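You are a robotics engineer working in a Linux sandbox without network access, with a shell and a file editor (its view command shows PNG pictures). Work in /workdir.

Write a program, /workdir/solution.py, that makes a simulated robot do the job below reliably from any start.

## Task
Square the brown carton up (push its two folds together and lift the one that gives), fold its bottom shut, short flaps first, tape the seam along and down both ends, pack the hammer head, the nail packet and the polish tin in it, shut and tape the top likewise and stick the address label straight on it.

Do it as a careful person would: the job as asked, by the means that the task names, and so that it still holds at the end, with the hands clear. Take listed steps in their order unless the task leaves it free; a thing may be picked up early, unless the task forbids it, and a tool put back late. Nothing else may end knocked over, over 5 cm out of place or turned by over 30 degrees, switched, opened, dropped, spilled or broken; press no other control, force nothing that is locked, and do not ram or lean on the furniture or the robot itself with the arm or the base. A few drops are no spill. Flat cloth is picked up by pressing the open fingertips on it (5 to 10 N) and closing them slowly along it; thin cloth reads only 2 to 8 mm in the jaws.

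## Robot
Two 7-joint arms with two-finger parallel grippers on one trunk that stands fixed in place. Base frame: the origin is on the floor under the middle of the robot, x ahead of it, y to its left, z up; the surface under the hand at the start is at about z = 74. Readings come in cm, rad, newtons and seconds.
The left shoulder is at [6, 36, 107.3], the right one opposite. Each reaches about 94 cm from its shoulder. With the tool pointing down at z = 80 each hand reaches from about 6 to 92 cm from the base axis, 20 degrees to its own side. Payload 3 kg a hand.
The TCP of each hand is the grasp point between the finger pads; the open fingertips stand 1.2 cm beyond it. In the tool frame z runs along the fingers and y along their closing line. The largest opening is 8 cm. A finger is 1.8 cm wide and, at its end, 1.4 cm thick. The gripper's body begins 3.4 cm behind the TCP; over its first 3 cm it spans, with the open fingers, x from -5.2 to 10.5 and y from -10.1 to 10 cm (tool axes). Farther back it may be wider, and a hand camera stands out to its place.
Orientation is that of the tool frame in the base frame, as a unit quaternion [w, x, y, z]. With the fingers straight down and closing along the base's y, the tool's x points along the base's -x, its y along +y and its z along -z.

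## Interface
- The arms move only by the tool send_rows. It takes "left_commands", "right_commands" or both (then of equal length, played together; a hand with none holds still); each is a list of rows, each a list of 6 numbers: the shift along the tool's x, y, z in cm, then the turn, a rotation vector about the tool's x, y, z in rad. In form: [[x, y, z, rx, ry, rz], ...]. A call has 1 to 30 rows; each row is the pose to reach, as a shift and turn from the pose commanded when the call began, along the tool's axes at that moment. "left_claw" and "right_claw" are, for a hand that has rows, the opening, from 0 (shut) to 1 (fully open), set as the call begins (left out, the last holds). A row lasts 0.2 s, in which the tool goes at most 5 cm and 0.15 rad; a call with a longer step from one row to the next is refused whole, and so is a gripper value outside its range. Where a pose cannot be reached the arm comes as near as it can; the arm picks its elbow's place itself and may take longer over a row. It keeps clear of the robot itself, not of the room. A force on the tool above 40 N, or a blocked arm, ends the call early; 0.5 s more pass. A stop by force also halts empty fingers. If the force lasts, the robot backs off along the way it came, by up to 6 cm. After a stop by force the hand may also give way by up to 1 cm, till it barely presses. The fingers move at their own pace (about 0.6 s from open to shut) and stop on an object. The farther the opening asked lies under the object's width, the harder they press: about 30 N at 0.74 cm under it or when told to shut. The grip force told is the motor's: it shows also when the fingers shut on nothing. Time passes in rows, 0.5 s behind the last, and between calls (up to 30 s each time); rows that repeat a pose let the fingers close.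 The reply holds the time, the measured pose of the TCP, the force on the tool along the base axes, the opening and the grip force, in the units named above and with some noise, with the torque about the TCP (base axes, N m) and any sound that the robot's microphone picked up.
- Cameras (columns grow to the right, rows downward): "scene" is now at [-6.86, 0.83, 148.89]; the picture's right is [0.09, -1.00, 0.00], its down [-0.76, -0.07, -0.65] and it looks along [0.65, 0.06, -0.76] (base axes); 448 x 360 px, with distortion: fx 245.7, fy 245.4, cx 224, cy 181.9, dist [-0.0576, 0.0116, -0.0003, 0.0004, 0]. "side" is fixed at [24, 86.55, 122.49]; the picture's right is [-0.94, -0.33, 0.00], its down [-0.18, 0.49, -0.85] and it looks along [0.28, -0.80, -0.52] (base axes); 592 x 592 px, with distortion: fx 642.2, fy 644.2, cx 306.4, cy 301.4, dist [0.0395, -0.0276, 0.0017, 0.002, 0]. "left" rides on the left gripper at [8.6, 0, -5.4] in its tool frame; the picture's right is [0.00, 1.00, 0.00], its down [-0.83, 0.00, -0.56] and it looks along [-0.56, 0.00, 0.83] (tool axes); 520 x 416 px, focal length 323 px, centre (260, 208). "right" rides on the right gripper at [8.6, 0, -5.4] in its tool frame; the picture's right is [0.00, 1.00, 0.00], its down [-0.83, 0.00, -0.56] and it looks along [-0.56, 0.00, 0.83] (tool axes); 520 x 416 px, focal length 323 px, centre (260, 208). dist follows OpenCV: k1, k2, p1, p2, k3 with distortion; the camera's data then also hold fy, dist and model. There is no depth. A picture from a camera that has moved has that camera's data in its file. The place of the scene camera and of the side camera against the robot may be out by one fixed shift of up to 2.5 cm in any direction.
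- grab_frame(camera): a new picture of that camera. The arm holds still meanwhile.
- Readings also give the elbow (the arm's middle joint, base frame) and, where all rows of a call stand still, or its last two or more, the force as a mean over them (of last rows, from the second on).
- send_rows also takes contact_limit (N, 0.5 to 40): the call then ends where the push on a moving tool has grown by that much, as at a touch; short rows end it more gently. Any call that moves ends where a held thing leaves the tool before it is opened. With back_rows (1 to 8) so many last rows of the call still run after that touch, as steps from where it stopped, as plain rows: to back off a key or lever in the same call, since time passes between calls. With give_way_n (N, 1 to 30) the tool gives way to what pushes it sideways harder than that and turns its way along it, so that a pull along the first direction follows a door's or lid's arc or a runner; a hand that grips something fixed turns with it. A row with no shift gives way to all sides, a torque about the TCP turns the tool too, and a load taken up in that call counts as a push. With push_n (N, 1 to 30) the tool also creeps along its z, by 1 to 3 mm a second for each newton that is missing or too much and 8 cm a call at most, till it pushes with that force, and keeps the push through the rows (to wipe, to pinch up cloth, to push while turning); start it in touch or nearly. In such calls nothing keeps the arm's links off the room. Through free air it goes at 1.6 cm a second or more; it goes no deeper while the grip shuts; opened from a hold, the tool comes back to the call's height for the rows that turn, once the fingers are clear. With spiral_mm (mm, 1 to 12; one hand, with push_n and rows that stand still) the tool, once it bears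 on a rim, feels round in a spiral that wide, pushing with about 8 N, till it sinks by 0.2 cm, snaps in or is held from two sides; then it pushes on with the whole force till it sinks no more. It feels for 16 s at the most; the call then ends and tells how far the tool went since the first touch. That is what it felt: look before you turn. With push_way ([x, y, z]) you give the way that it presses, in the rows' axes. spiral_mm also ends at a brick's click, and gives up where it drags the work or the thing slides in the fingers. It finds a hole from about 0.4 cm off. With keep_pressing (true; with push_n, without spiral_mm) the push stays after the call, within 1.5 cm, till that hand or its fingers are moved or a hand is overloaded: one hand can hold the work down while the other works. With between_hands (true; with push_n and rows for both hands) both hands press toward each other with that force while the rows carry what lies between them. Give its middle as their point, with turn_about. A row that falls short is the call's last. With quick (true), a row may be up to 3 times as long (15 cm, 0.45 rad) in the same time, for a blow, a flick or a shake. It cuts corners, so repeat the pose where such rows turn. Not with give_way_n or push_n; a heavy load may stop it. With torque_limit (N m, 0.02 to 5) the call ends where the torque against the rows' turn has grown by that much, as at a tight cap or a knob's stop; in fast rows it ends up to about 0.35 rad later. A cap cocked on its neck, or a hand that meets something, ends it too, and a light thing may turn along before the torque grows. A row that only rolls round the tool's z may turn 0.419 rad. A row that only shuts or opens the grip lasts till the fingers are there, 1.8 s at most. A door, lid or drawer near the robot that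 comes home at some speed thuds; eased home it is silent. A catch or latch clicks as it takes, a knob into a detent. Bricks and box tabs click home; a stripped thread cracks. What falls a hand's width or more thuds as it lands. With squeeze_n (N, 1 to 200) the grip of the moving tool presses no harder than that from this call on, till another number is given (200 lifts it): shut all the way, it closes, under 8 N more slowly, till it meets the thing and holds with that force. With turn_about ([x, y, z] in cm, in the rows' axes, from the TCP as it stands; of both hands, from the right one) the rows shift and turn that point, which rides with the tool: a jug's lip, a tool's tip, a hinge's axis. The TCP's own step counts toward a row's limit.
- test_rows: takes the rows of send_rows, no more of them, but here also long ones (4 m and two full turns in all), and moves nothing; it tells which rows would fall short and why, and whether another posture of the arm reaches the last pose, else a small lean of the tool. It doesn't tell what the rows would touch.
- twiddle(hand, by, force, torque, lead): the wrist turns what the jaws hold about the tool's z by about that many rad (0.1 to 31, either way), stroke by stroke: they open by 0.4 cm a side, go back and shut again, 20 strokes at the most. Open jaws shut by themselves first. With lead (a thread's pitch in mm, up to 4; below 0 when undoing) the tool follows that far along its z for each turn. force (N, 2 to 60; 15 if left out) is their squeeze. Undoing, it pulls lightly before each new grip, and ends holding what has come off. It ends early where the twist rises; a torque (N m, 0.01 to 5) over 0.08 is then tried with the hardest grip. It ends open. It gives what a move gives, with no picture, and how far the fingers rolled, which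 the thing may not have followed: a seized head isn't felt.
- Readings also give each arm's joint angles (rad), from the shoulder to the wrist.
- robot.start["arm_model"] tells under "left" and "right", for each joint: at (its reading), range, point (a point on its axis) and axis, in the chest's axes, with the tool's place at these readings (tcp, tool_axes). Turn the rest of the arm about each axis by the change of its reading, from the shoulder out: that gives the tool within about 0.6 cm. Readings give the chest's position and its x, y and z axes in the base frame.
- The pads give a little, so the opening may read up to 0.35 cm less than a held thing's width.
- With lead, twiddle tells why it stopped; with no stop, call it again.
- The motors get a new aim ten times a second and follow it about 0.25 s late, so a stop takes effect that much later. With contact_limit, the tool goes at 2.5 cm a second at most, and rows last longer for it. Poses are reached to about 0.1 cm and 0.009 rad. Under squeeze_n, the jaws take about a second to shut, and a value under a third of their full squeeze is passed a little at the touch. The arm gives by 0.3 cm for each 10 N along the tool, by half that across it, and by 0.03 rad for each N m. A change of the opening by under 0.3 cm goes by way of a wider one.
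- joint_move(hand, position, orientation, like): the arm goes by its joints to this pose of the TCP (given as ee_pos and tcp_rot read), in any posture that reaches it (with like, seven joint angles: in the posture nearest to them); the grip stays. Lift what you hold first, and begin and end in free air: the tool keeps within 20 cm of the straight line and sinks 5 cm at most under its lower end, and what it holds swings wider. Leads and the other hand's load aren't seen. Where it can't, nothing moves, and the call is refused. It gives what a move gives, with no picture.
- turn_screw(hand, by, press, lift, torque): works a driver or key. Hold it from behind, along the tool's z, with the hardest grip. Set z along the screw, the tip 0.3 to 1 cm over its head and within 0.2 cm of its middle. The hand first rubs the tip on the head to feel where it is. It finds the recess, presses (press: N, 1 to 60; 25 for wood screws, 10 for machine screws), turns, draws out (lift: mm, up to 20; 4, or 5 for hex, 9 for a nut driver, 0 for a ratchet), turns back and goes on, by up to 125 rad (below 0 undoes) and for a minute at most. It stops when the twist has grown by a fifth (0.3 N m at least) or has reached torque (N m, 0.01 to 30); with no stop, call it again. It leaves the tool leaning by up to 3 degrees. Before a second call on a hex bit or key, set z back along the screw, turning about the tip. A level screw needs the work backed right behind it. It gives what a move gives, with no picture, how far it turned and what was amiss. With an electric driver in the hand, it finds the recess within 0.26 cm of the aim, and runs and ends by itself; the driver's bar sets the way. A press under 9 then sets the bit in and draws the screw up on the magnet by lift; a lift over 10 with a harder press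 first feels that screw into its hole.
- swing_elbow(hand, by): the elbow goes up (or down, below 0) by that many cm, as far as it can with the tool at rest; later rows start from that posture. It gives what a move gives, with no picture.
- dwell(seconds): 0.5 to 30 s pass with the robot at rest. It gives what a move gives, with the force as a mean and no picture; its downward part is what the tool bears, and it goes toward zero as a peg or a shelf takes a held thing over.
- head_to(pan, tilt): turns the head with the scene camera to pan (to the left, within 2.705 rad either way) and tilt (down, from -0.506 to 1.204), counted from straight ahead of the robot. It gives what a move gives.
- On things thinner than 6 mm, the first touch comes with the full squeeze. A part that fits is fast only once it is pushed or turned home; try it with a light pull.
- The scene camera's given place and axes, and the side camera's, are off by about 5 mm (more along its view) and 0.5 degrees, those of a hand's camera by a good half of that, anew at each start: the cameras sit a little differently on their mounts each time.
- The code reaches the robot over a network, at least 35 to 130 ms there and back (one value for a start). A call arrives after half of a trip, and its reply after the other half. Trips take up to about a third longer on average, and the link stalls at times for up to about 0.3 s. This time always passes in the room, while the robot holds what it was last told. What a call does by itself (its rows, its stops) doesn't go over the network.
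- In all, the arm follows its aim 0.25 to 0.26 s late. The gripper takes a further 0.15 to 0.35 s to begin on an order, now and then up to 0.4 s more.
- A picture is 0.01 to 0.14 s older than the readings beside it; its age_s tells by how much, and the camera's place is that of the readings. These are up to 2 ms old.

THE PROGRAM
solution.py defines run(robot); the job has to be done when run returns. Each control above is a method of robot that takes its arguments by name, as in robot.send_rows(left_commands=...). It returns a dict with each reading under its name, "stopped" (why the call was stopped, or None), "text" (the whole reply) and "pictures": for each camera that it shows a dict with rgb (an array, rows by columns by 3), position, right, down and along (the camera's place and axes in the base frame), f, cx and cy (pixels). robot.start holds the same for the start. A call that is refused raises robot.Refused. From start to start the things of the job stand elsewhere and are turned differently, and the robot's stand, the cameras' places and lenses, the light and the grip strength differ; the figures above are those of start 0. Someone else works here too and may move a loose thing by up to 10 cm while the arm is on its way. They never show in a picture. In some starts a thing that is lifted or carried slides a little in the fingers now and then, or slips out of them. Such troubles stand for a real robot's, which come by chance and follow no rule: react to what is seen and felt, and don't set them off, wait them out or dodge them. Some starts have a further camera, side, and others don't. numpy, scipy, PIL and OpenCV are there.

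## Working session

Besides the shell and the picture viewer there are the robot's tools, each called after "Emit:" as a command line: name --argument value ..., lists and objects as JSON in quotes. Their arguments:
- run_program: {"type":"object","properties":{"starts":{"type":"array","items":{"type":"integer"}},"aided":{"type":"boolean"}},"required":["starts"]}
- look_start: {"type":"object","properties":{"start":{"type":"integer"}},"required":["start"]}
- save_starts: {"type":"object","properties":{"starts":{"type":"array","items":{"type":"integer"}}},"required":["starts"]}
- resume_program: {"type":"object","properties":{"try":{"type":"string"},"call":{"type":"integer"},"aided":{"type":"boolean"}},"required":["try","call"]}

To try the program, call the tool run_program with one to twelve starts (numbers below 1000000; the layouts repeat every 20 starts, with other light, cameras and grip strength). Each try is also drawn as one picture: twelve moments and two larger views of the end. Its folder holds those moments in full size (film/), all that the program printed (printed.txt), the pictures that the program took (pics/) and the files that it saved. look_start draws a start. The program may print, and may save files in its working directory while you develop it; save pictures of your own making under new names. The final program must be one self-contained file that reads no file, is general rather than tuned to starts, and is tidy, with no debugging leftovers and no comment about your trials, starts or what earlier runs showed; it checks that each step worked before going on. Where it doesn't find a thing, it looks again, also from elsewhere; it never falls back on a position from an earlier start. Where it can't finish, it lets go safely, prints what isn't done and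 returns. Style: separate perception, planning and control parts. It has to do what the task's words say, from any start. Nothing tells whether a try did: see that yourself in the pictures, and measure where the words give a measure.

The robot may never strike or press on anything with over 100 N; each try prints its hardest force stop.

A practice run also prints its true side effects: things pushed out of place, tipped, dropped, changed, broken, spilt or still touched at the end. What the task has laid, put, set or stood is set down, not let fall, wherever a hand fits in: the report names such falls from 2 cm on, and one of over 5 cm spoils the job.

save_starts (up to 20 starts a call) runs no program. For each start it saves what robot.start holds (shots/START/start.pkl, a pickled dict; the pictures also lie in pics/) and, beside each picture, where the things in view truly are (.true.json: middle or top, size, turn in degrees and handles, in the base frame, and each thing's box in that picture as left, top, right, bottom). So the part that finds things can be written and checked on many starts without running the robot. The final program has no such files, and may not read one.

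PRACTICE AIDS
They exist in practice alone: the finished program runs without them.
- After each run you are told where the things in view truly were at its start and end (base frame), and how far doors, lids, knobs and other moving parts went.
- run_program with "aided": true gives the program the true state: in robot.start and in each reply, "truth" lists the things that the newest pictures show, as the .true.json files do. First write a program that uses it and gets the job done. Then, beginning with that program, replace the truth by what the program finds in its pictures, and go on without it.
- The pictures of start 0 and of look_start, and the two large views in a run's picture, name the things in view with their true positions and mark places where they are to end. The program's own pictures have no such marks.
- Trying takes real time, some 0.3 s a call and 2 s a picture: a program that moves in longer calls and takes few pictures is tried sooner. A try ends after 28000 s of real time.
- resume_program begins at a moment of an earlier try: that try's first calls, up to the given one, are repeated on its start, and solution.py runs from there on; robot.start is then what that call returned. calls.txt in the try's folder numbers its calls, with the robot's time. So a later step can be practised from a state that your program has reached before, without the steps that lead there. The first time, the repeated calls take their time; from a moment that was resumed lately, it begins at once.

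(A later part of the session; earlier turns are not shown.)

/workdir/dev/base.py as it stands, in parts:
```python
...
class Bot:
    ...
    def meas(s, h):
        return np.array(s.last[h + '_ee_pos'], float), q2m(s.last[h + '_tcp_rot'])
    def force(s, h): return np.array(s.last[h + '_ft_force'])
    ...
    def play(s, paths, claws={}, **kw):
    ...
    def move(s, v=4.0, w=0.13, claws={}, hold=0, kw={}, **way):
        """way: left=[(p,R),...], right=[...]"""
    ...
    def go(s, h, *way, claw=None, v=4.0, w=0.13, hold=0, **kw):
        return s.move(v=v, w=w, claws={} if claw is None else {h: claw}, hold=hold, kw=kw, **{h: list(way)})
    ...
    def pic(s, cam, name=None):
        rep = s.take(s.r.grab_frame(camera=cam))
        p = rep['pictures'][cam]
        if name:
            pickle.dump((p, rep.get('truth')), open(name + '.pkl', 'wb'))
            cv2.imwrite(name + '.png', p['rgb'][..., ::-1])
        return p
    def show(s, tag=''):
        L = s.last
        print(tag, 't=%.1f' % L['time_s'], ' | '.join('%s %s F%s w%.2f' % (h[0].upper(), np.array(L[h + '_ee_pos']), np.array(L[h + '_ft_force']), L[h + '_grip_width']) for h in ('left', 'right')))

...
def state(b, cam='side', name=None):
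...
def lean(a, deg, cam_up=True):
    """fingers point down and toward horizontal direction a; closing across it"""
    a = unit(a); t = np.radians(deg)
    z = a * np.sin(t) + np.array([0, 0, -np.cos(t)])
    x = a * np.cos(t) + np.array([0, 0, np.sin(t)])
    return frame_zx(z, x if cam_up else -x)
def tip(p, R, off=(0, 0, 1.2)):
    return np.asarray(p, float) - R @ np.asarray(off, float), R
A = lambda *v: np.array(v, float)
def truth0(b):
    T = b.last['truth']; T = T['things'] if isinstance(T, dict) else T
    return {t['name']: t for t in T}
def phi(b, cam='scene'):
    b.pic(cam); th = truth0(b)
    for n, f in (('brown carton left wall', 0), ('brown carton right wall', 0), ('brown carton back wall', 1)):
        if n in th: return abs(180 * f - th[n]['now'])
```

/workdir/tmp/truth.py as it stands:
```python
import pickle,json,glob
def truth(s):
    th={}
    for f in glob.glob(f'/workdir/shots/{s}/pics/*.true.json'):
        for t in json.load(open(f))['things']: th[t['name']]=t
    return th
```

Emit:
resume_program --try "011_start0" --call 13 --aided true

```text
start 0: the program crashed; ended at 29 s after 5 calls; force stops 1, the hardest at 40 N; side effects: order carton right is still touched; order carton left is still touched; picture: runs/012_start0/film.png
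truly, at the start (base frame, cm): brown carton middle [51.0, 19.0, 74.2], turned -90.0 degrees; hammer head middle [41.1, 45.2, 75.5], turned -103.0 degrees; brown carton inside top [47.0, 19.0, 81.3], turned -90.0 degrees; nail packet middle [50.7, 35.5, 75.4], turned -49.0 degrees; polish tin middle [45.3, -30.5, 75.6], turned -61.0 degrees; address label middle [61.3, 43.0, 81.5], turned -90.0 degrees; brown carton back top flap middle [59.1, 5.0, 75.1], turned to 0.0 degrees (shut 90.0, open 0.0); brown carton back wall middle [51.0, 5.0, 75.1], turned to 178.0 degrees (shut 90.0, open 0.0); red tape gun middle [57.4, -16.6, 76.9], turned 10.0 degrees; brown carton back bottom flap middle [42.9, 5.0, 75.1], turned to 0.0 degrees (shut 90.0, open 0.0); brown carton front top flap middle [59.1, 19.0, 74.2], turned to 0.0 degrees (shut 90.0, open 0.0); brown carton left top flap middle [58.7, 22.0, 74.8], turned to 0.0 degrees (shut 90.0, open 0.0); brown carton left wall middle [51.0, 22.0, 74.8], turned to 2.0 degrees (shut 90.0, open 0.0); brown carton left bottom flap middle [43.3, 22.0, 74.8], turned to 0.0 degrees (shut 90.0, open 0.0); brown carton front bottom flap middle [42.9, 19.0, 74.2], turned to 0.0 degrees (shut 90.0, open 0.0); label feeder middle [65.1, 43.0, 77.7], turned -90.0 degrees
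truly, at the end (base frame, cm): brown carton middle [48.0, 11.2, 76.1], turned -90.0 degrees; hammer head middle [41.1, 45.2, 75.5], turned -103.0 degrees; brown carton inside top [44.0, 12.6, 83.2], turned -90.0 degrees; nail packet middle [50.7, 35.5, 75.4], turned -49.0 degrees; polish tin middle [45.3, -30.5, 75.6], turned -61.0 degrees; address label middle [61.3, 43.0, 81.5], turned -90.0 degrees; brown carton left wall middle [48.0, 14.3, 76.2], turned to 2.2 degrees (shut 90.0, open 0.0); brown carton right wall middle [48.1, -5.4, 79.8], turned to 2.2 degrees (shut 90.0, open 0.0); brown carton left top flap middle [55.7, 14.4, 76.2], turned to 0.0 degrees (shut 90.0, open 0.0); brown carton left bottom flap middle [40.2, 14.2, 76.2], turned to 0.0 degrees (shut 90.0, open 0.0); brown carton back wall middle [48.1, -2.3, 79.8], turned to 177.8 degrees (shut 90.0, open 0.0); brown carton right bottom flap middle [40.4, -5.5, 79.8], turned to 0.0 degrees (shut 90.0, open 0.0); brown carton right top flap middle [55.9, -5.3, 79.8], turned to 0.0 degrees (shut 90.0, open 0.0); red tape gun middle [57.4, -16.6, 76.9], turned 10.0 degrees; brown carton front top flap middle [56.1, 11.3, 76.1], turned to 0.2 degrees (shut 90.0, open 0.0); brown carton front bottom flap middle [39.9, 11.2, 76.1], turned to 0.1 degrees (shut 90.0, open 0.0)
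truly, parts that move: brown carton back top flap turns from 90 (shut) to 0 (open) degrees: 0 at the start, 0 to 0 on the way, 0 at the end; brown carton back wall turns from 90 (shut) to 0 (open) degrees: 178 at the start, 177.8 to 178 on the way, 177.8 at the end; brown carton back bottom flap turns from 90 (shut) to 0 (open) degrees: 0 at the start, 0 to 0 on the way, 0 at the end; brown carton front top flap turns from 90 (shut) to 0 (open) degrees: 0 at the start, 0 to 0.2 on the way, 0.2 at the end; brown carton left top flap turns from 90 (shut) to 0 (open) degrees: 0 at the start, 0 to 0 on the way, 0 at the end; brown carton left wall turns from 90 (shut) to 0 (open) degrees: 2 at the start, 2 to 2.2 on the way, 2.2 at the end; brown carton left bottom flap turns from 90 (shut) to 0 (open) degrees: 0 at the start, 0 to 0 on the way, 0 at the end; brown carton front bottom flap turns from 90 (shut) to 0 (open) degrees: 0 at the start, 0 to 0.1 on the way, 0.1 at the end
30 t=27.3 L [48.  22.  75.3] F[ 0.8 30.2 -1.2] w4.80 | R [ 48.1 -13.   81.9] F[ -0.5 -29.3   5.3] w4.81
[k30] Bw=178 Fb=0 Ft=0 Lb=0 Lt=0 Rb=0 Rt=0 lw=2 rw=2 | carton [48.1, 11.3, 76.1] y-90.0 t11 | inside [44.1, 12.6, 83.1] y-90.0 tNone
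   note: ['stopped in row 3 (left hand): the force on the tool passed its limit at 40 N (the readings are from after the ']
50 t=28.7 L [47.9 22.  75.3] F[-2.   4.3  2.6] w4.79 | R [ 48.1 -13.1  82.3] F[ 0.2 -4.   0.2] w4.77
[k50] Bw=178 Fb=0 Ft=0 Lb=0 Lt=0 Rb=0 Rt=0 lw=2 rw=2 | carton [48.0, 11.2, 76.1] y-90.0 t11 | inside [44.0, 12.6, 83.2] y-90.0 tNone
Traceback (most recent call last):
  File "solution.py", line 189, in run
    for k in range(len(K) - 1): track(K[k:k + 2])
                                ~~~~~^^^^^^^^^^^^
  File "solution.py", line 185, in track
    b.play(dict(left=L + L[-1:] * 3, right=R + R[-1:] * 3)); b.show(keys[-1][0]); state(b, name='k%d' % keys[-1][0])
    ~~~~~~^^^^^^^^^^^^^^^^^^^^^^^^^^^^^^^^^^^^^^^^^^^^^^^^^
  File "solution.py", line 48, in play
    rep = s.take(s.r.send_rows(**a, **kw))
                 ~~~~~~~~~~~~~^^^^^^^^^^^
Refused: row 1 steps farther than a row can; nothing moved
```

```bash
cd /workdir; cat > dev/e6.py <<'E'
def run(robot):
    b = Bot(robot)
    X, Ay = 48.1, 27.5
    def ph():
        th = truth0(b)
        for n, f in (('brown carton left wall', 0), ('brown carton right wall', 0), ('brown carton back wall', 1)):
            if n in th: return abs(180 * f - th[n]['now'])
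    def servo(F):
        for i in range(5):
            f = -b.force('right')[1]
            if abs(f - F) < 1.3: break
            b.go('right', (b.cmd['right'][0] + [0, np.clip((F - f) * 0.06, -1, 0.5), 0], None), hold=1, v=0.25)
    for ll, zl, lr, zr in [(0, 74.1, 0, 74.1), (8, 74.3, 15, 74.8), (8, 74.3, 0, 74.1), (0, 74.1, 15, 74.8), (4, 74.15, 15, 74.65), (12, 74.42, 25, 74.9), (-8, 74.1, 15, 74.8), (0, 74.1, -15, 74.1)]:
        RL = lean([0, -1, 0], ll, True); RR = lean([0, 1, 0], lr, False)
        l = lambda y, z: tip([X, y, z], RL, (0.9, 0, 1.2)); r = lambda y, z: tip([X, y, z], RR, (-0.9, 0, 1.2))
        b.move(left=[l(Ay + 1.5, zl + 1), l(Ay + 1.5, zl), l(Ay + 0.05, zl)], right=[r(Ay - 35.5, zr + 2), r(Ay - 35.5, zr), r(Ay - 34.1, zr)], v=1, hold=1)
        servo(6)
        b.go('right', (b.cmd['right'][0] + [0, 0, 1.2], None), v=0.3, hold=1)
        o = []
        for F in (10, 15, 20, 24, 28, 32, 36):
            servo(F); a = ph(); o.append('%.0f:%.1f' % (-b.force('right')[1], a))
            if a > 3.5: break
        print((ll, zl, lr, zr), ' '.join(o), phi(b), b.meas('left')[0][2], b.meas('right')[0][2])
        servo(4); b.go('right', (b.cmd['right'][0] + [0, 0, -1.2], None), (b.cmd['right'][0] + [0, -1.5, -1.2], None), v=0.4)
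        b.move(left=[l(Ay + 1.5, zl + 1)], right=[r(Ay - 35.5, 80), tip([X, Ay - 22, 78], lean([0, 1, 0], 0, False))])
        b.go('right', tip([X, Ay - 22, 74.95], lean([0, 1, 0], 0, False)), v=1, hold=1)
        b.go('right', tip([X, Ay - 22, 79], lean([0, 1, 0], 0, False)))
        p = phi(b); c = truth0(b).get('brown carton')
        if c: X, Ay = c['centre'][0], c['centre'][1] + 10
        print('    reset', p, c and (c['centre'], c['yaw']))
E
cat dev/base.py dev/e6.py > solution.py
```

```text
(no output)
```

Emit:
resume_program --try "009_start0" --call 5 --aided true

```text
start 0: the program ran to its end; ended at 261 s after 178 calls; force stops 0; side effects: none; picture: runs/013_start0/film.png
truly, at the start (base frame, cm): brown carton middle [51.0, 19.0, 74.2], turned -90.0 degrees; hammer head middle [41.1, 45.2, 75.5], turned -103.0 degrees; brown carton inside top [47.0, 19.0, 81.3], turned -90.0 degrees; nail packet middle [50.7, 35.5, 75.4], turned -49.0 degrees; polish tin middle [45.3, -30.5, 75.6], turned -61.0 degrees; address label middle [61.3, 43.0, 81.5], turned -90.0 degrees; brown carton back top flap middle [59.1, 5.0, 75.1], turned to 0.0 degrees (shut 90.0, open 0.0); brown carton back wall middle [51.0, 5.0, 75.1], turned to 178.0 degrees (shut 90.0, open 0.0); red tape gun middle [57.4, -16.6, 76.9], turned 10.0 degrees; brown carton back bottom flap middle [42.9, 5.0, 75.1], turned to 0.0 degrees (shut 90.0, open 0.0); brown carton front top flap middle [59.1, 19.0, 74.2], turned to 0.0 degrees (shut 90.0, open 0.0); brown carton left top flap middle [58.7, 22.0, 74.8], turned to 0.0 degrees (shut 90.0, open 0.0); brown carton left wall middle [51.0, 22.0, 74.8], turned to 2.0 degrees (shut 90.0, open 0.0); brown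 carton left bottom flap middle [43.3, 22.0, 74.8], turned to 0.0 degrees (shut 90.0, open 0.0); brown carton front bottom flap middle [42.9, 19.0, 74.2], turned to 0.0 degrees (shut 90.0, open 0.0); label feeder middle [65.1, 43.0, 77.7], turned -90.0 degrees
truly, at the end (base frame, cm): brown carton middle [46.9, 11.5, 74.2], turned -83.0 degrees; hammer head middle [41.1, 45.2, 75.5], turned -103.0 degrees; brown carton inside top [43.0, 11.1, 81.3], turned -83.0 degrees; nail packet middle [50.7, 35.8, 75.4], turned -48.0 degrees; polish tin middle [45.3, -30.5, 75.6], turned -61.0 degrees; address label middle [61.3, 43.0, 81.5], turned -90.0 degrees; brown carton back wall middle [48.5, -2.4, 75.1], turned to 178.0 degrees (shut 90.0, open 0.0); brown carton back bottom flap middle [40.5, -3.3, 75.0], turned to 0.4 degrees (shut 90.0, open 0.0); brown carton left wall middle [46.5, 14.5, 74.8], turned to 2.0 degrees (shut 90.0, open 0.0); brown carton back top flap middle [56.6, -1.4, 75.0], turned to 0.1 degrees (shut 90.0, open 0.0); brown carton left top flap middle [54.2, 15.4, 74.8], turned to -0.1 degrees (shut 90.0, open 0.0); brown carton left bottom flap middle [38.9, 13.6, 74.8], turned to 0.0 degrees (shut 90.0, open 0.0); brown carton front top flap middle [55.0, 12.5, 74.2], turned to 0.5 degrees (shut 90.0, open 0.0); brown carton front bottom flap middle [38.8, 10.6, 74.2], turned to 0.1 degrees (shut 90.0, open 0.0); red tape gun middle [58.9, -17.1, 76.9], turned 6.0 degrees; label feeder middle [65.1, 43.0, 77.7], turned -90.0 degrees
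truly, parts that move: brown carton back top flap turns from 90 (shut) to 0 (open) degrees: 0 at the start, 0 to 0.3 on the way, 0.1 at the end; brown carton back wall turns from 90 (shut) to 0 (open) degrees: 178 at the start, 172.7 to 178 on the way, 178 at the end; brown carton back bottom flap turns from 90 (shut) to 0 (open) degrees: 0 at the start, -0.4 to 0.5 on the way, 0.4 at the end; brown carton front top flap turns from 90 (shut) to 0 (open) degrees: 0 at the start, 0 to 0.5 on the way, 0.5 at the end; brown carton left top flap turns from 90 (shut) to 0 (open) degrees: 0 at the start, -0.1 to 0 on the way, -0.1 at the end; brown carton left wall turns from 90 (shut) to 0 (open) degrees: 2 at the start, 2 to 7.3 on the way, 2 at the end; brown carton left bottom flap turns from 90 (shut) to 0 (open) degrees: 0 at the start, 0 to 0 on the way, 0 at the end; brown carton front bottom flap turns from 90 (shut) to 0 (open) degrees: 0 at the start, 0 to 0.2 on the way, 0.1 at the end
(0, 74.1, 0, 74.1) 10:2.0 16:2.0 19:2.0 24:6.0 6.0 75.23 76.3
    reset 2.0 ([48.1, 17.6, 74.2], -90.0)
(8, 74.3, 15, 74.8) 1:2.0 1:2.0 0:2.0 -1:2.0 -0:2.0 -1:2.0 -0:2.0 2.0 75.36 76.86
    reset 2.0 ([47.0, 13.7, 74.2], -83.0)
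(8, 74.3, 0, 74.1) 10:2.0 14:2.0 20:2.1 24:4.8 4.8 75.43 76.28
    reset 2.0 ([47.0, 13.5, 74.2], -84.0)
(0, 74.1, 15, 74.8) 10:2.0 14:2.0 19:4.9 4.9 75.26 76.8
    reset 2.0 ([47.0, 13.1, 74.2], -83.0)
(4, 74.15, 15, 74.65) 10:2.0 14:4.3 4.3 75.33 76.66
    reset 2.0 ([46.9, 12.7, 74.2], -83.0)
(12, 74.42, 25, 74.9) 9:2.1 14:6.5 6.5 75.42 76.69
    reset 2.0 ([46.9, 12.4, 74.2], -83.0)
(-8, 74.1, 15, 74.8) 9:2.0 15:2.0 19:7.3 7.3 75.39 76.97
   off by right 0.39 0.01 [47.1  0.1 79. ] [46.9  0.4 79.2] [0.  0.7 0.8] []
    reset 2.0 ([46.9, 11.9, 74.2], -83.0)
(0, 74.1, -15, 74.1) 9:2.0 15:2.0 19:2.0 24:2.0 27:2.0 31:5.6 5.6 75.3 76.57
    reset 2.0 ([46.9, 11.5, 74.2], -83.0)
```

```bash
cd /workdir; ls; cat dev/base.py
```

```text
dev
pics
runs
shots
solution.py
start0
tmp
import numpy as np, cv2, pickle
from scipy.spatial.transform import Rotation as Rot, Slerp

def unit(v):
    v = np.asarray(v, float)
    return v / np.linalg.norm(v)

def frame(z, y):
    z = unit(z); y = np.asarray(y, float); y = unit(y - z * (y @ z))
    return np.column_stack([np.cross(y, z), y, z])

def frame_zx(z, x):
    z = unit(z); x = np.asarray(x, float); x = unit(x - z * (x @ z))
    return np.column_stack([x, np.cross(z, x), z])

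def rotv(v):
    return Rot.from_rotvec(np.asarray(v, float)).as_matrix()
def rz(a): return rotv([0, 0, a])
def ry(a): return rotv([0, a, 0])
def rx(a): return rotv([a, 0, 0])
DOWN = frame([0, 0, -1], [0, 1, 0])
def q2m(q): return Rot.from_quat([q[1], q[2], q[3], q[0]]).as_matrix()
def m2q(m):
    q = Rot.from_matrix(m).as_quat()
    return [q[3], q[0], q[1], q[2]]
np.set_printoptions(precision=1, suppress=True, linewidth=200)

class Bot:
    def __init__(s, robot):
        s.r = robot; s.last = robot.start
        s.cmd = {h: s.meas(h) for h in ('left', 'right')}
        s.n = 0
    def meas(s, h):
        return np.array(s.last[h + '_ee_pos'], float), q2m(s.last[h + '_tcp_rot'])
    def force(s, h): return np.array(s.last[h + '_ft_force'])
    def width(s, h): return s.last[h + '_grip_width']
    def take(s, rep):
        if 'left_ee_pos' in rep: s.last = rep
        return rep
    def rows(s, h, poses):
        p0, R0 = s.cmd[h]
        return [list(R0.T @ (p - p0)) + list(Rot.from_matrix(R0.T @ R).as_rotvec()) for p, R in poses]
    def play(s, paths, claws={}, **kw):
        n = len(next(iter(paths.values())))
        for i in range(0, n, 30):
            a = {h + '_commands': s.rows(h, P[i:i + 30]) for h, P in paths.items()}
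            for h, c in claws.items(): a[h + '_claw'] = c
            rep = s.take(s.r.send_rows(**a, **kw))
            if s.extra(): print('   note:', [e[:110] for e in s.extra()])
            for h, P in paths.items():
                s.cmd[h] = P[i:i + 30][-1]
            if rep['stopped'] or 'push_n' in kw or 'give_way_n' in kw:
                for h in paths: s.cmd[h] = s.rest(h)
                if rep['stopped']:
                    pass
                    return rep
            for h in paths:
                p, R = s.rest(h)
                e = np.linalg.norm(p - s.cmd[h][0]); a = np.linalg.norm(Rot.from_matrix(R.T @ s.cmd[h][1]).as_rotvec())
                F = np.linalg.norm(s.force(h))
                if e > 0.35 + 0.015 * F or a > 0.03 + 0.002 * F:
                    print('   off by', h, round(e, 2), round(a, 3), p, s.cmd[h][0], s.force(h), s.extra())
                    s.cmd[h] = (p, R)
        return rep
    def extra(s):
        return [l for l in s.last['text'].split('\n') if not l.startswith(('time_s', 'left_', 'right_', 'chest', 'head pan', 'stops so far')) and 'joints allow' not in l]
    def rest(s, h):
        p, R = s.meas(h); f = R.T @ s.force(h)
        if np.linalg.norm(f) > 2.5: p = p - R @ (f * [0.028, 0.028, 0.03])
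        return p, R
    def line(s, a, b, n):
        rv = Rot.from_matrix(a[1].T @ b[1]).as_rotvec()
        return [(a[0] + (b[0] - a[0]) * t, a[1] @ rotv(rv * t)) for t in np.arange(1, n + 1) / n]
    def steps(s, a, b, v=4.0, w=0.13):
        ang = np.linalg.norm(Rot.from_matrix(a[1].T @ b[1]).as_rotvec())
        return max(1, int(np.ceil(max(np.linalg.norm(b[0] - a[0]) / v, ang / w))))
    def move(s, v=4.0, w=0.13, claws={}, hold=0, kw={}, **way):
        """way: left=[(p,R),...], right=[...]"""
        ways = {h: [(np.array(p, float), R) for p, R in (W if isinstance(W, list) else [W])] for h, W in way.items()}
        paths = {h: [] for h in ways}
        cur = {h: s.cmd[h] for h in ways}
        for k in range(max(len(W) for W in ways.values())):
            nxt = {h: (W[k] if k < len(W) else W[-1]) for h, W in ways.items()}
            nxt = {h: (p, cur[h][1] if R is None else R) for h, (p, R) in nxt.items()}
            n = max(s.steps(cur[h], nxt[h], v, w) for h in ways)
            for h in ways: paths[h] += s.line(cur[h], nxt[h], n)
            cur = nxt
        for h in ways: paths[h] += [cur[h]] * hold
        return s.play(paths, claws, **kw)
    def go(s, h, *way, claw=None, v=4.0, w=0.13, hold=0, **kw):
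        return s.move(v=v, w=w, claws={} if claw is None else {h: claw}, hold=hold, kw=kw, **{h: list(way)})
    def grip(s, h, c, n=1, **kw):
        return s.play({h: [s.cmd[h]] * n}, {h: c}, **kw)
    def jm(s, h, p, R, like=None):
        a = dict(hand=h, position=list(map(float, p)), orientation=m2q(R))
        if like is not None: a['like'] = list(map(float, like))
        rep = s.take(s.r.joint_move(**a)); s.cmd[h] = (np.array(p, float), R)
        return rep
    def pic(s, cam, name=None):
        rep = s.take(s.r.grab_frame(camera=cam))
        p = rep['pictures'][cam]
        if name:
            pickle.dump((p, rep.get('truth')), open(name + '.pkl', 'wb'))
            cv2.imwrite(name + '.png', p['rgb'][..., ::-1])
        return p
    def show(s, tag=''):
        L = s.last
        print(tag, 't=%.1f' % L['time_s'], ' | '.join('%s %s F%s w%.2f' % (h[0].upper(), np.array(L[h + '_ee_pos']), np.array(L[h + '_ft_force']), L[h + '_grip_width']) for h in ('left', 'right')))

CAM_P = np.array([8.6, 0, -5.4]); CAM_A = unit([-0.5632, 0, 0.8263])
def look_pose(target, direction, dist, right):
    """tool pose that puts the hand camera at dist from target, looking along direction."""
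    a = unit(direction); r = np.asarray(right, float); r = unit(r - a * (r @ a))
    C = np.column_stack([r, np.cross(a, r), a])
    T = np.column_stack([[0, 1, 0], np.cross(CAM_A, [0, 1, 0]), CAM_A])
    R = C @ T.T
    return np.asarray(target, float) - a * dist - R @ CAM_P, R

def state(b, cam='side', name=None):
    b.pic(cam, name)
    T = b.last['truth']; T = T['things'] if isinstance(T, dict) else T
    th = {t['name']: t for t in T}
    o = []
    for n, t in th.items():
        if 'now' in t: o.append('%s=%.0f' % (''.join(w[0] for w in n.split()[2:]).replace('bw', 'Bw') if 'wall' in n else n.split()[2][0].upper() + n.split()[3][0], t['now']))
    s = ' '.join(sorted(o))
    for n in ('brown carton', 'brown carton inside'):
        if n in th: t = th[n]; s += ' | %s %s y%s t%s' % (n[-6:], t.get('centre', t.get('top')), t['yaw'], t.get('tilt'))
    print('[%s] %s' % (name, s))
    return th

def project(pic, P):
    P = np.asarray(P, float) - pic['position']
    z = P @ pic['along']; x = P @ pic['right'] / z; y = P @ pic['down'] / z
    if 'dist' in pic:
        k1, k2, p1, p2, k3 = pic['dist']; r2 = x * x + y * y; g = 1 + r2 * (k1 + r2 * (k2 + r2 * k3))
        x, y = x * g + 2 * p1 * x * y + p2 * (r2 + 2 * x * x), y * g + p1 * (r2 + 2 * y * y) + 2 * p2 * x * y
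    return np.stack([pic['cx'] + pic['f'] * x, pic['cy'] + pic.get('fy', pic['f']) * y], -1)

def rectify(pic, o, u, v, ur, vr, res, grid=True):
    U, V = np.meshgrid(np.arange(ur[0], ur[1], 1 / res), np.arange(vr[1], vr[0], -1 / res))
    q = project(pic, np.asarray(o, float) + U[..., None] * u + V[..., None] * v).astype(np.float32) - 0.5
    im = cv2.remap(pic['rgb'], q[..., 0], q[..., 1], cv2.INTER_CUBIC)[..., ::-1].copy()
    if grid:
        for a in range(int(ur[0]), int(ur[1]) + 1):
            for c in range(int(vr[0]), int(vr[1]) + 1):
                x, y = int(round((a - ur[0]) * res)), int(round((vr[1] - c) * res))
                cv2.circle(im, (x, y), 2 if a % 5 == 0 and c % 5 == 0 else 1, (0, 255, 0) if a % 5 == 0 and c % 5 == 0 else (255, 255, 0), -1)
                if a % 5 == 0 and c % 5 == 0: cv2.putText(im, '%d,%d' % (a, c), (x + 2, y - 3), 0, 0.35, (0, 255, 0), 1)
    return im

def lean(a, deg, cam_up=True):
    """fingers point down and toward horizontal direction a; closing across it"""
    a = unit(a); t = np.radians(deg)
    z = a * np.sin(t) + np.array([0, 0, -np.cos(t)])
    x = a * np.cos(t) + np.array([0, 0, np.sin(t)])
    return frame_zx(z, x if cam_up else -x)
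def tip(p, R, off=(0, 0, 1.2)):
    return np.asarray(p, float) - R @ np.asarray(off, float), R
A = lambda *v: np.array(v, float)
def truth0(b):
    T = b.last['truth']; T = T['things'] if isinstance(T, dict) else T
    return {t['name']: t for t in T}
def phi(b, cam='scene'):
    b.pic(cam); th = truth0(b)
    for n, f in (('brown carton left wall', 0), ('brown carton right wall', 0), ('brown carton back wall', 1)):
        if n in th: return abs(180 * f - th[n]['now'])
```

```bash
cd /workdir; cat dev/e5.py; echo ------; cat dev/e6.py; ls runs; ls dev tmp
```

```text
def run(robot):
    b = Bot(robot)
    X, Ay = 48.1, 27.5
    def pose(phi, tau, By, th, lag, rl, pre):
        f, t = np.radians(phi - tau), np.radians(tau)
        B = A(X, By, 74.38); w = A(0, -np.cos(f), np.sin(f)); n = A(0, np.sin(f), np.cos(f))
        Ap = B + 20 * A(0, np.cos(t), np.sin(t)); C = B + 14 * w
        dz = 1.8 * np.sin(np.radians(min(th, 48))) - 0.23
        h = (dz - 0.36 * np.cos(f)) / np.sin(f)
        P = Ap + A(0, (max(h, 0) * w + 0.36 * n)[1] - pre, dz)
        return tip(P, lean([0, -1, 0], th), (0.9, 0, 1.2)), tip(C + [0, -0.36 * np.sin(f) + pre, 0], lean([0, 1, 0], rl, False), (-0.9, 0, 1.2 - lag))
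    def track(keys, hs=None):
        L, R = [], []
        for k0, k1 in zip(keys, keys[1:]):
            n = int(max(abs(k1[0] - k0[0]) / 2, abs(k1[3] - k0[3]) / 4, abs(k1[2] - k0[2]) / 1, 1))
            for s in np.arange(1, n + 1) / n:
                l, r = pose(*(A(*k0) + (A(*k1) - A(*k0)) * s)); L.append(l); R.append(r)
        b.play(dict(left=L + L[-1:] * 3, right=R + R[-1:] * 3)); b.show(keys[-1][0]); state(b, name='k%d' % keys[-1][0])
    B0 = Ay - 20
    K = [(24, 0, B0, 0, 0.75, 0, 0.2), (30, 0, B0 - 7, 0, 0.75, 0, 0.2), (50, 0, B0 - 10, 25, 0.75, 0, 0.15), (65, 0, B0 - 10, 45, 0.9, 0, 0.1), (80, 0, B0 - 10, 48, 2, 0, 0.1),
         (100, 18, B0 - 10, 60, 2, 0, 0.1), (140, 42, B0 - 10, 75, 2, 15, 0.1), (101, 16, B0 - 10, 65, 2, 5, 0), (85, 10, B0 - 10, 60, 2, 0, 0)]
    for k in range(len(K) - 1): track(K[k:k + 2])
    b.move(left=[(b.cmd['left'][0] + [0, 5, 3], None)], right=[(b.cmd['right'][0] + [0, -4, 0], None)], v=0.5)
    state(b, name='rel')
------
def run(robot):
    b = Bot(robot)
    X, Ay = 48.1, 27.5
    def ph():
        th = truth0(b)
        for n, f in (('brown carton left wall', 0), ('brown carton right wall', 0), ('brown carton back wall', 1)):
            if n in th: return abs(180 * f - th[n]['now'])
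    def servo(F):
        for i in range(5):
            f = -b.force('right')[1]
            if abs(f - F) < 1.3: break
            b.go('right', (b.cmd['right'][0] + [0, np.clip((F - f) * 0.06, -1, 0.5), 0], None), hold=1, v=0.25)
    for ll, zl, lr, zr in [(0, 74.1, 0, 74.1), (8, 74.3, 15, 74.8), (8, 74.3, 0, 74.1), (0, 74.1, 15, 74.8), (4, 74.15, 15, 74.65), (12, 74.42, 25, 74.9), (-8, 74.1, 15, 74.8), (0, 74.1, -15, 74.1)]:
        RL = lean([0, -1, 0], ll, True); RR = lean([0, 1, 0], lr, False)
        l = lambda y, z: tip([X, y, z], RL, (0.9, 0, 1.2)); r = lambda y, z: tip([X, y, z], RR, (-0.9, 0, 1.2))
        b.move(left=[l(Ay + 1.5, zl + 1), l(Ay + 1.5, zl), l(Ay + 0.05, zl)], right=[r(Ay - 35.5, zr + 2), r(Ay - 35.5, zr), r(Ay - 34.1, zr)], v=1, hold=1)
        servo(6)
        b.go('right', (b.cmd['right'][0] + [0, 0, 1.2], None), v=0.3, hold=1)
        o = []
        for F in (10, 15, 20, 24, 28, 32, 36):
            servo(F); a = ph(); o.append('%.0f:%.1f' % (-b.force('right')[1], a))
            if a > 3.5: break
        print((ll, zl, lr, zr), ' '.join(o), phi(b), b.meas('left')[0][2], b.meas('right')[0][2])
        servo(4); b.go('right', (b.cmd['right'][0] + [0, 0, -1.2], None), (b.cmd['right'][0] + [0, -1.5, -1.2], None), v=0.4)
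        b.move(left=[l(Ay + 1.5, zl + 1)], right=[r(Ay - 35.5, 80), tip([X, Ay - 22, 78], lean([0, 1, 0], 0, False))])
        b.go('right', tip([X, Ay - 22, 74.95], lean([0, 1, 0], 0, False)), v=1, hold=1)
        b.go('right', tip([X, Ay - 22, 79], lean([0, 1, 0], 0, False)))
        p = phi(b); c = truth0(b).get('brown carton')
        if c: X, Ay = c['centre'][0], c['centre'][1] + 10
        print('    reset', p, c and (c['centre'], c['yaw']))
002_start8
003_start0
004_start9
005_start9
006_start5
007_start5
008_start5
009_start0
010_start0
011_start0
012_start0
013_start0
dev:
base.py
e1.py
e2.py
e3.py
e4.py
e5.py
e6.py

tmp:
m.png
m2.png
m3.png
mont.py
r1.py
truth.py
```

View /workdir/start0/pics/000_side.png

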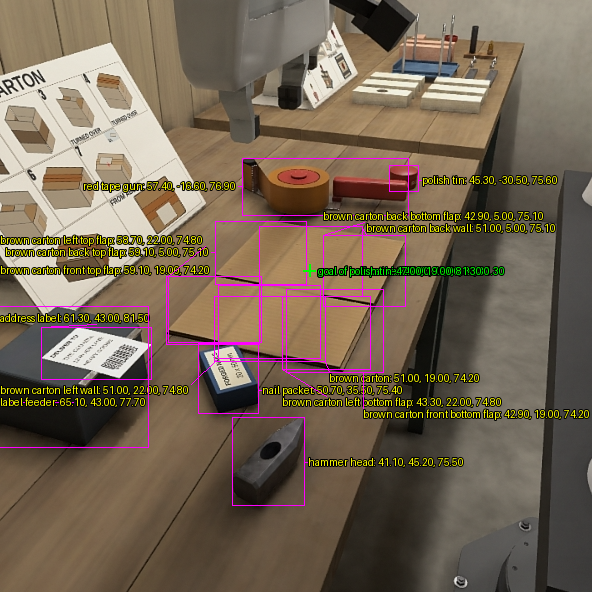

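```bash
cd /workdir; python3 -c "
import sys; sys.path.insert(0,'tmp')
from truth import truth
for k,v in truth(0).items(): print(k,v)
"; cat runs/013_start0/calls.txt | head -20; ls runs/013_start0 runs/009_start0; cat runs/009_start0/calls.txt | head -30
```

```text
brown carton {'name': 'brown carton', 'centre': [51.0, 19.0, 74.2], 'size': [20.0, 9.1, 0.4], 'yaw': -90.0, 'tilt': 0, 'foot_top_z': [74.0, 74.3], 'box': [53, 105, 192, 178]}
hammer head {'name': 'hammer head', 'centre': [41.1, 45.2, 75.5], 'size': [9.5, 3.0, 3.0], 'yaw': -103.0, 'tilt': 0, 'foot_top_z': [74.0, 77.0], 'box': [284, 38, 381, 87]}
brown carton inside {'name': 'brown carton inside', 'top': [47.0, 19.0, 81.3], 'size': [18.8, 12.8], 'yaw': -90.0}
nail packet {'name': 'nail packet', 'centre': [50.7, 35.5, 75.4], 'size': [8.0, 4.5, 2.8], 'yaw': -49.0, 'tilt': 0, 'foot_top_z': [74.0, 76.8], 'box': [201, 106, 277, 182]}
polish tin {'name': 'polish tin', 'centre': [45.3, -30.5, 75.6], 'size': [5.4, 5.4, 3.2], 'yaw': -61.0, 'tilt': 0, 'foot_top_z': [74.0, 77.2]}
address label {'name': 'address label', 'centre': [61.3, 43.0, 81.5], 'size': [5.8, 9.0, 0.0], 'yaw': -90.0, 'tilt': 0, 'foot_top_z': [81.4, 81.6], 'box': [276, 217, 329, 274]}
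brown carton back top flap {'name': 'brown carton back top flap', 'centre': [59.1, 5.0, 75.1], 'handles': [[61.9, 5.0, 75.1]], 'moves': 'turns', 'axis': [0.0, 1.0, 0.0], 'pivot': [55.6, 5.0, 75.1], 'now': 0.0, 'shut_open': [90.0, 0.0], 'box': [0, 180, 95, 224]}
brown carton back wall {'name': 'brown carton back wall', 'centre': [51.0, 5.0, 75.1], 'moves': 'turns', 'axis': [-1.0, 0.0, 0.0], 'pivot': [51.0, -5.0, 74.9], 'now': 178.0, 'shut_open': [90.0, 0.0], 'box': [0, 107, 82, 180]}
red tape gun {'name': 'red tape gun', 'centre': [57.4, -16.6, 76.9], 'size': [30.7, 12.5, 5.8], 'yaw': 10.0, 'tilt': 0, 'foot_top_z': [74.0, 79.8], 'handles': [[48.5, -19.9, 76.9]]}
brown carton back bottom flap {'name': 'brown carton back bottom flap', 'centre': [42.9, 5.0, 75.1], 'handles': [[40.1, 1.8, 75.1]], 'moves': 'turns', 'axis': [0.0, -1.0, 0.0], 'pivot': [46.4, 5.0, 75.1], 'now': 0.0, 'shut_open': [90.0, 0.0], 'box': [0, 37, 53, 108]}
brown carton front top flap {'name': 'brown carton front top flap', 'centre': [59.1, 19.0, 74.2], 'handles': [[61.9, 19.0, 74.2]], 'moves': 'turns', 'axis': [0.0, -1.0, 0.0], 'pivot': [55.6, 19.0, 74.2], 'now': 0.0, 'shut_open': [90.0, 0.0], 'box': [79, 177, 195, 221]}
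brown carton left top flap {'name': 'brown carton left top flap', 'centre': [58.7, 22.0, 74.8], 'handles': [[61.5, 22.0, 74.8]], 'moves': 'turns', 'axis': [0.0, 1.0, -0.03], 'pivot': [55.2, 22.0, 74.8], 'now': 0.0, 'shut_open': [90.0, 0.0], 'box': [82, 176, 194, 222]}
brown carton left wall {'name': 'brown carton left wall', 'centre': [51.0, 22.0, 74.8], 'moves': 'turns', 'axis': [-1.0, 0.0, 0.0], 'pivot': [51.0, 15.0, 74.9], 'now': 2.0, 'shut_open': [90.0, 0.0], 'box': [57, 110, 191, 178]}
brown carton left bottom flap {'name': 'brown carton left bottom flap', 'centre': [43.3, 22.0, 74.8], 'handles': [[40.5, 19.8, 74.9]], 'moves': 'turns', 'axis': [0.0, -1.0, 0.03], 'pivot': [46.8, 22.0, 74.8], 'now': 0.0, 'shut_open': [90.0, 0.0], 'box': [35, 41, 179, 112]}
brown carton front bottom flap {'name': 'brown carton front bottom flap', 'centre': [42.9, 19.0, 74.2], 'handles': [[40.1, 22.2, 74.2]], 'moves': 'turns', 'axis': [0.0, 1.0, 0.0], 'pivot': [46.4, 19.0, 74.2], 'now': 0.0, 'shut_open': [90.0, 0.0], 'box': [0, 36, 179, 106]}
label feeder {'name': 'label feeder', 'centre': [65.1, 43.0, 77.7], 'size': [12.0, 11.8, 7.5], 'yaw': -90.0, 'tilt': 0, 'foot_top_z': [74.0, 81.5], 'box': [251, 205, 350, 299]}
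1 3.3 s send_rows
2 5.0 s send_rows
3 7.4 s send_rows
4 7.5 s grab_frame
5 10.8 s send_rows
6 14.4 s send_rows
7 15.6 s send_rows
8 16.7 s send_rows
9 18.5 s send_rows
10 19.9 s send_rows
11 21.1 s send_rows
12 22.2 s send_rows
13 23.4 s send_rows
14 24.5 s send_rows
15 25.7 s send_rows
16 26.8 s send_rows
17 27.8 s send_rows
18 28.9 s send_rows
19 29.0 s grab_frame
20 30.7 s send_rows
runs/009_start0:
calls.txt
film
film.png
k30.pkl
k30.png
k50.pkl
k50.png
pics
pop.pkl
pop.png
printed.txt
s0.pkl
s0.png
solution.py

runs/013_start0:
calls.txt
film
film.png
pics
printed.txt
solution.py
1 3.3 s send_rows
2 5.0 s send_rows
3 7.4 s send_rows
4 7.5 s grab_frame
5 10.8 s send_rows
6 13.5 s send_rows
7 16.6 s send_rows
8 17.8 s send_rows
9 19.0 s send_rows
10 20.3 s send_rows
11 21.5 s send_rows
12 22.7 s send_rows
13 24.0 s send_rows
14 25.2 s send_rows
15 26.4 s send_rows
16 27.7 s send_rows
17 28.9 s send_rows
18 29.1 s grab_frame
19 31.8 s send_rows
20 32.0 s grab_frame
21 33.6 s send_rows
22 33.8 s grab_frame
```

```bash
cd /workdir; cat runs/009_start0/solution.py | sed -n '/^def run/,$p' | head -30; cat > dev/e7.py <<'EOF'
def ph(b):
    th = truth0(b)
    for n, f in (('brown carton left wall', 0), ('brown carton right wall', 0), ('brown carton back wall', 1)):
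        if n in th: return abs(180 * f - th[n]['now'])
def run(robot):
    b = Bot(robot)
    X, Ay = 48.1, 27.5
    def servo(F):
        for i in range(5):
            f = -b.force('right')[1]
            if abs(f - F) < 1.3: break
            b.go('right', (b.cmd['right'][0] + [0, np.clip((F - f) * 0.06, -1, 0.5), 0], None), hold=1, v=0.25)
    ll, zl, lr, zr = 4, 74.15, 15, 74.65
    RL = lean([0, -1, 0], ll, True); RR = lean([0, 1, 0], lr, False)
    l = lambda y, z: tip([X, y, z], RL, (0.9, 0, 1.2)); r = lambda y, z: tip([X, y, z], RR, (-0.9, 0, 1.2))
    b.move(left=[l(Ay + 1.5, zl + 1), l(Ay + 1.5, zl), l(Ay + 0.05, zl)], right=[r(Ay - 35.5, zr + 2), r(Ay - 35.5, zr), r(Ay - 34.1, zr)], v=1, hold=1)
    servo(6)
    b.go('right', (b.cmd['right'][0] + [0, 0, 1.2], None), v=0.3, hold=1)
    b.pic('scene')
    for F in (10, 15, 20, 24, 28, 32, 36):
        servo(F); a = ph(b); print(F, a)
        if a > 3.5: break
    servo(7); b.show('gave'); print(ph(b))
    def pose(phi, tau, By, th, lag, rl, pre):
        f, t = np.radians(phi - tau), np.radians(tau)
        B = A(X, By, 74.38); w = A(0, -np.cos(f), np.sin(f)); n = A(0, np.sin(f), np.cos(f))
        Ap = B + 20 * A(0, np.cos(t), np.sin(t)); C = B + 14 * w
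        dz = 1.8 * np.sin(np.radians(min(th, 48))) - 0.3
        h = (dz - 0.36 * np.cos(f)) / np.sin(f)
        P = Ap + A(0, (max(h, 0) * w + 0.36 * n)[1] - pre, dz)
        return tip(P, lean([0, -1, 0], th), (0.9, 0, 1.2)), tip(C + [0, -0.36 * np.sin(f) + pre, 0], lean([0, 1, 0], rl, False), (-0.9, 0, 1.2 - lag))
    def track(keys):
        L, R = [], []
        for k0, k1 in zip(keys, keys[1:]):
            n = int(max(abs(k1[0] - k0[0]) / 2, abs(k1[3] - k0[3]) / 4, abs(k1[2] - k0[2]) / 1, 1))
            for s in np.arange(1, n + 1) / n:
                l, r = pose(*(A(*k0) + (A(*k1) - A(*k0)) * s)); L.append(l); R.append(r)
        rep = b.play(dict(left=L + L[-1:] * 3, right=R + R[-1:] * 3)); b.show(keys[-1][0]); state(b, name='k%d' % keys[-1][0])
        return not rep['stopped']
    B0 = Ay - 20
    K = [(6, 0, B0, 4, 0.3, 15, 0.3), (24, 0, B0, 4, 0.6, 10, 0.25), (30, 0, B0 - 7, 4, 0.75, 5, 0.2), (50, 0, B0 - 10, 25, 0.75, 0, 0.15), (65, 0, B0 - 10, 45, 0.9, 0, 0.1), (80, 0, B0 - 10, 48, 2, 0, 0.1),
         (100, 18, B0 - 10, 60, 2, 0, 0.1), (140, 42, B0 - 10, 75, 2, 15, 0.1), (101, 16, B0 - 10, 65, 2, 5, 0), (85, 10, B0 - 10, 60, 2, 0, 0)]
    for k in range(len(K) - 1):
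        if not track(K[k:k + 2]): return
    b.move(left=[(b.cmd['left'][0] + [0, 5, 3], None)], right=[(b.cmd['right'][0] + [0, -6, 0], None)], v=0.5)
    state(b, name='rel')
EOF
cat dev/base.py dev/e7.py > solution.py
```

```text
def run(robot):
    b = Bot(robot)
    X, Ay = 48.0, 27.5
    RL = lean([0, -1, 0], 0, True); RR = lean([0, 1, 0], 0, False)
    b.move(left=[([45, 45, 100], RL)], right=[tip([51, 12, 80], DOWN)], claws=dict(left=0.6, right=1))
    b.go('right', tip([51, 12, 74.85], DOWN), hold=2, v=2); b.show()
    p = b.cmd['right'][0]
    b.go('right', (p + [-3, -1.5, 0], DOWN), (p + [-3, -1.5, 5], DOWN), v=1)
    th = state(b, name='s0')
    X, Ay = th['brown carton']['centre'][0], th['brown carton']['centre'][1] + 10
    Cy = Ay - 34
    b.move(left=[tip([X, Ay + 1.8, 85], RL)], right=[tip([X, Cy - 1.8, 85], RR)], claws=dict(left=0.6, right=0.6))
    b.move(left=[tip([X, Ay + 1.8, 74.15], RL), tip([X, Ay + 0.9, 74.15], RL)], right=[tip([X, Cy - 1.8, 74.15], RR), tip([X, Cy - 0.7, 74.15], RR)], v=2, hold=3); b.show('in')
    def cpt(sq, al):
        return tip([X, Ay - (34.1 - sq) * np.cos(al) - 0.9, 74.15 + (34.1 - sq) * np.sin(al)], RR)
    b.go('right', *[cpt(0.45, np.radians(a)) for a in range(1, 10)], hold=3); b.show('up')
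    for sq in np.arange(0.6, 2.1, 0.15):
        b.go('right', cpt(sq, np.radians(9)), hold=2); b.show('%.2f' % sq)
        if abs(b.force('right')[1]) < 8 and sq > 0.8: break
    state(b, name='pop')
    def pose(phi, tau, By, th, lag, rl, h=1.3):
        f, t = np.radians(phi - tau), np.radians(tau)
        B = A(X, By, 74.2); w = A(0, -np.cos(f), np.sin(f)); n = A(0, np.sin(f), np.cos(f))
        Ap = B + 20 * A(0, np.cos(t), np.sin(t)); C = B + 14 * w
        return tip(Ap + h * w + 0.18 * n, lean([0, -1, 0], th), (0.9, 0, 1.2)), tip(C + [0, -0.15, 0], lean([0, 1, 0], rl, False), (-0.9, 0, 1.2 - lag))
    def track(keys, hs=None):
        L, R = [], []
        for k0, k1 in zip(keys, keys[1:]):
            n = int(max(abs(k1[0] - k0[0]) / 2, abs(k1[3] - k0[3]) / 4, abs(k1[2] - k0[2]) / 1, 1))
            for s in np.arange(1, n + 1) / n:
```

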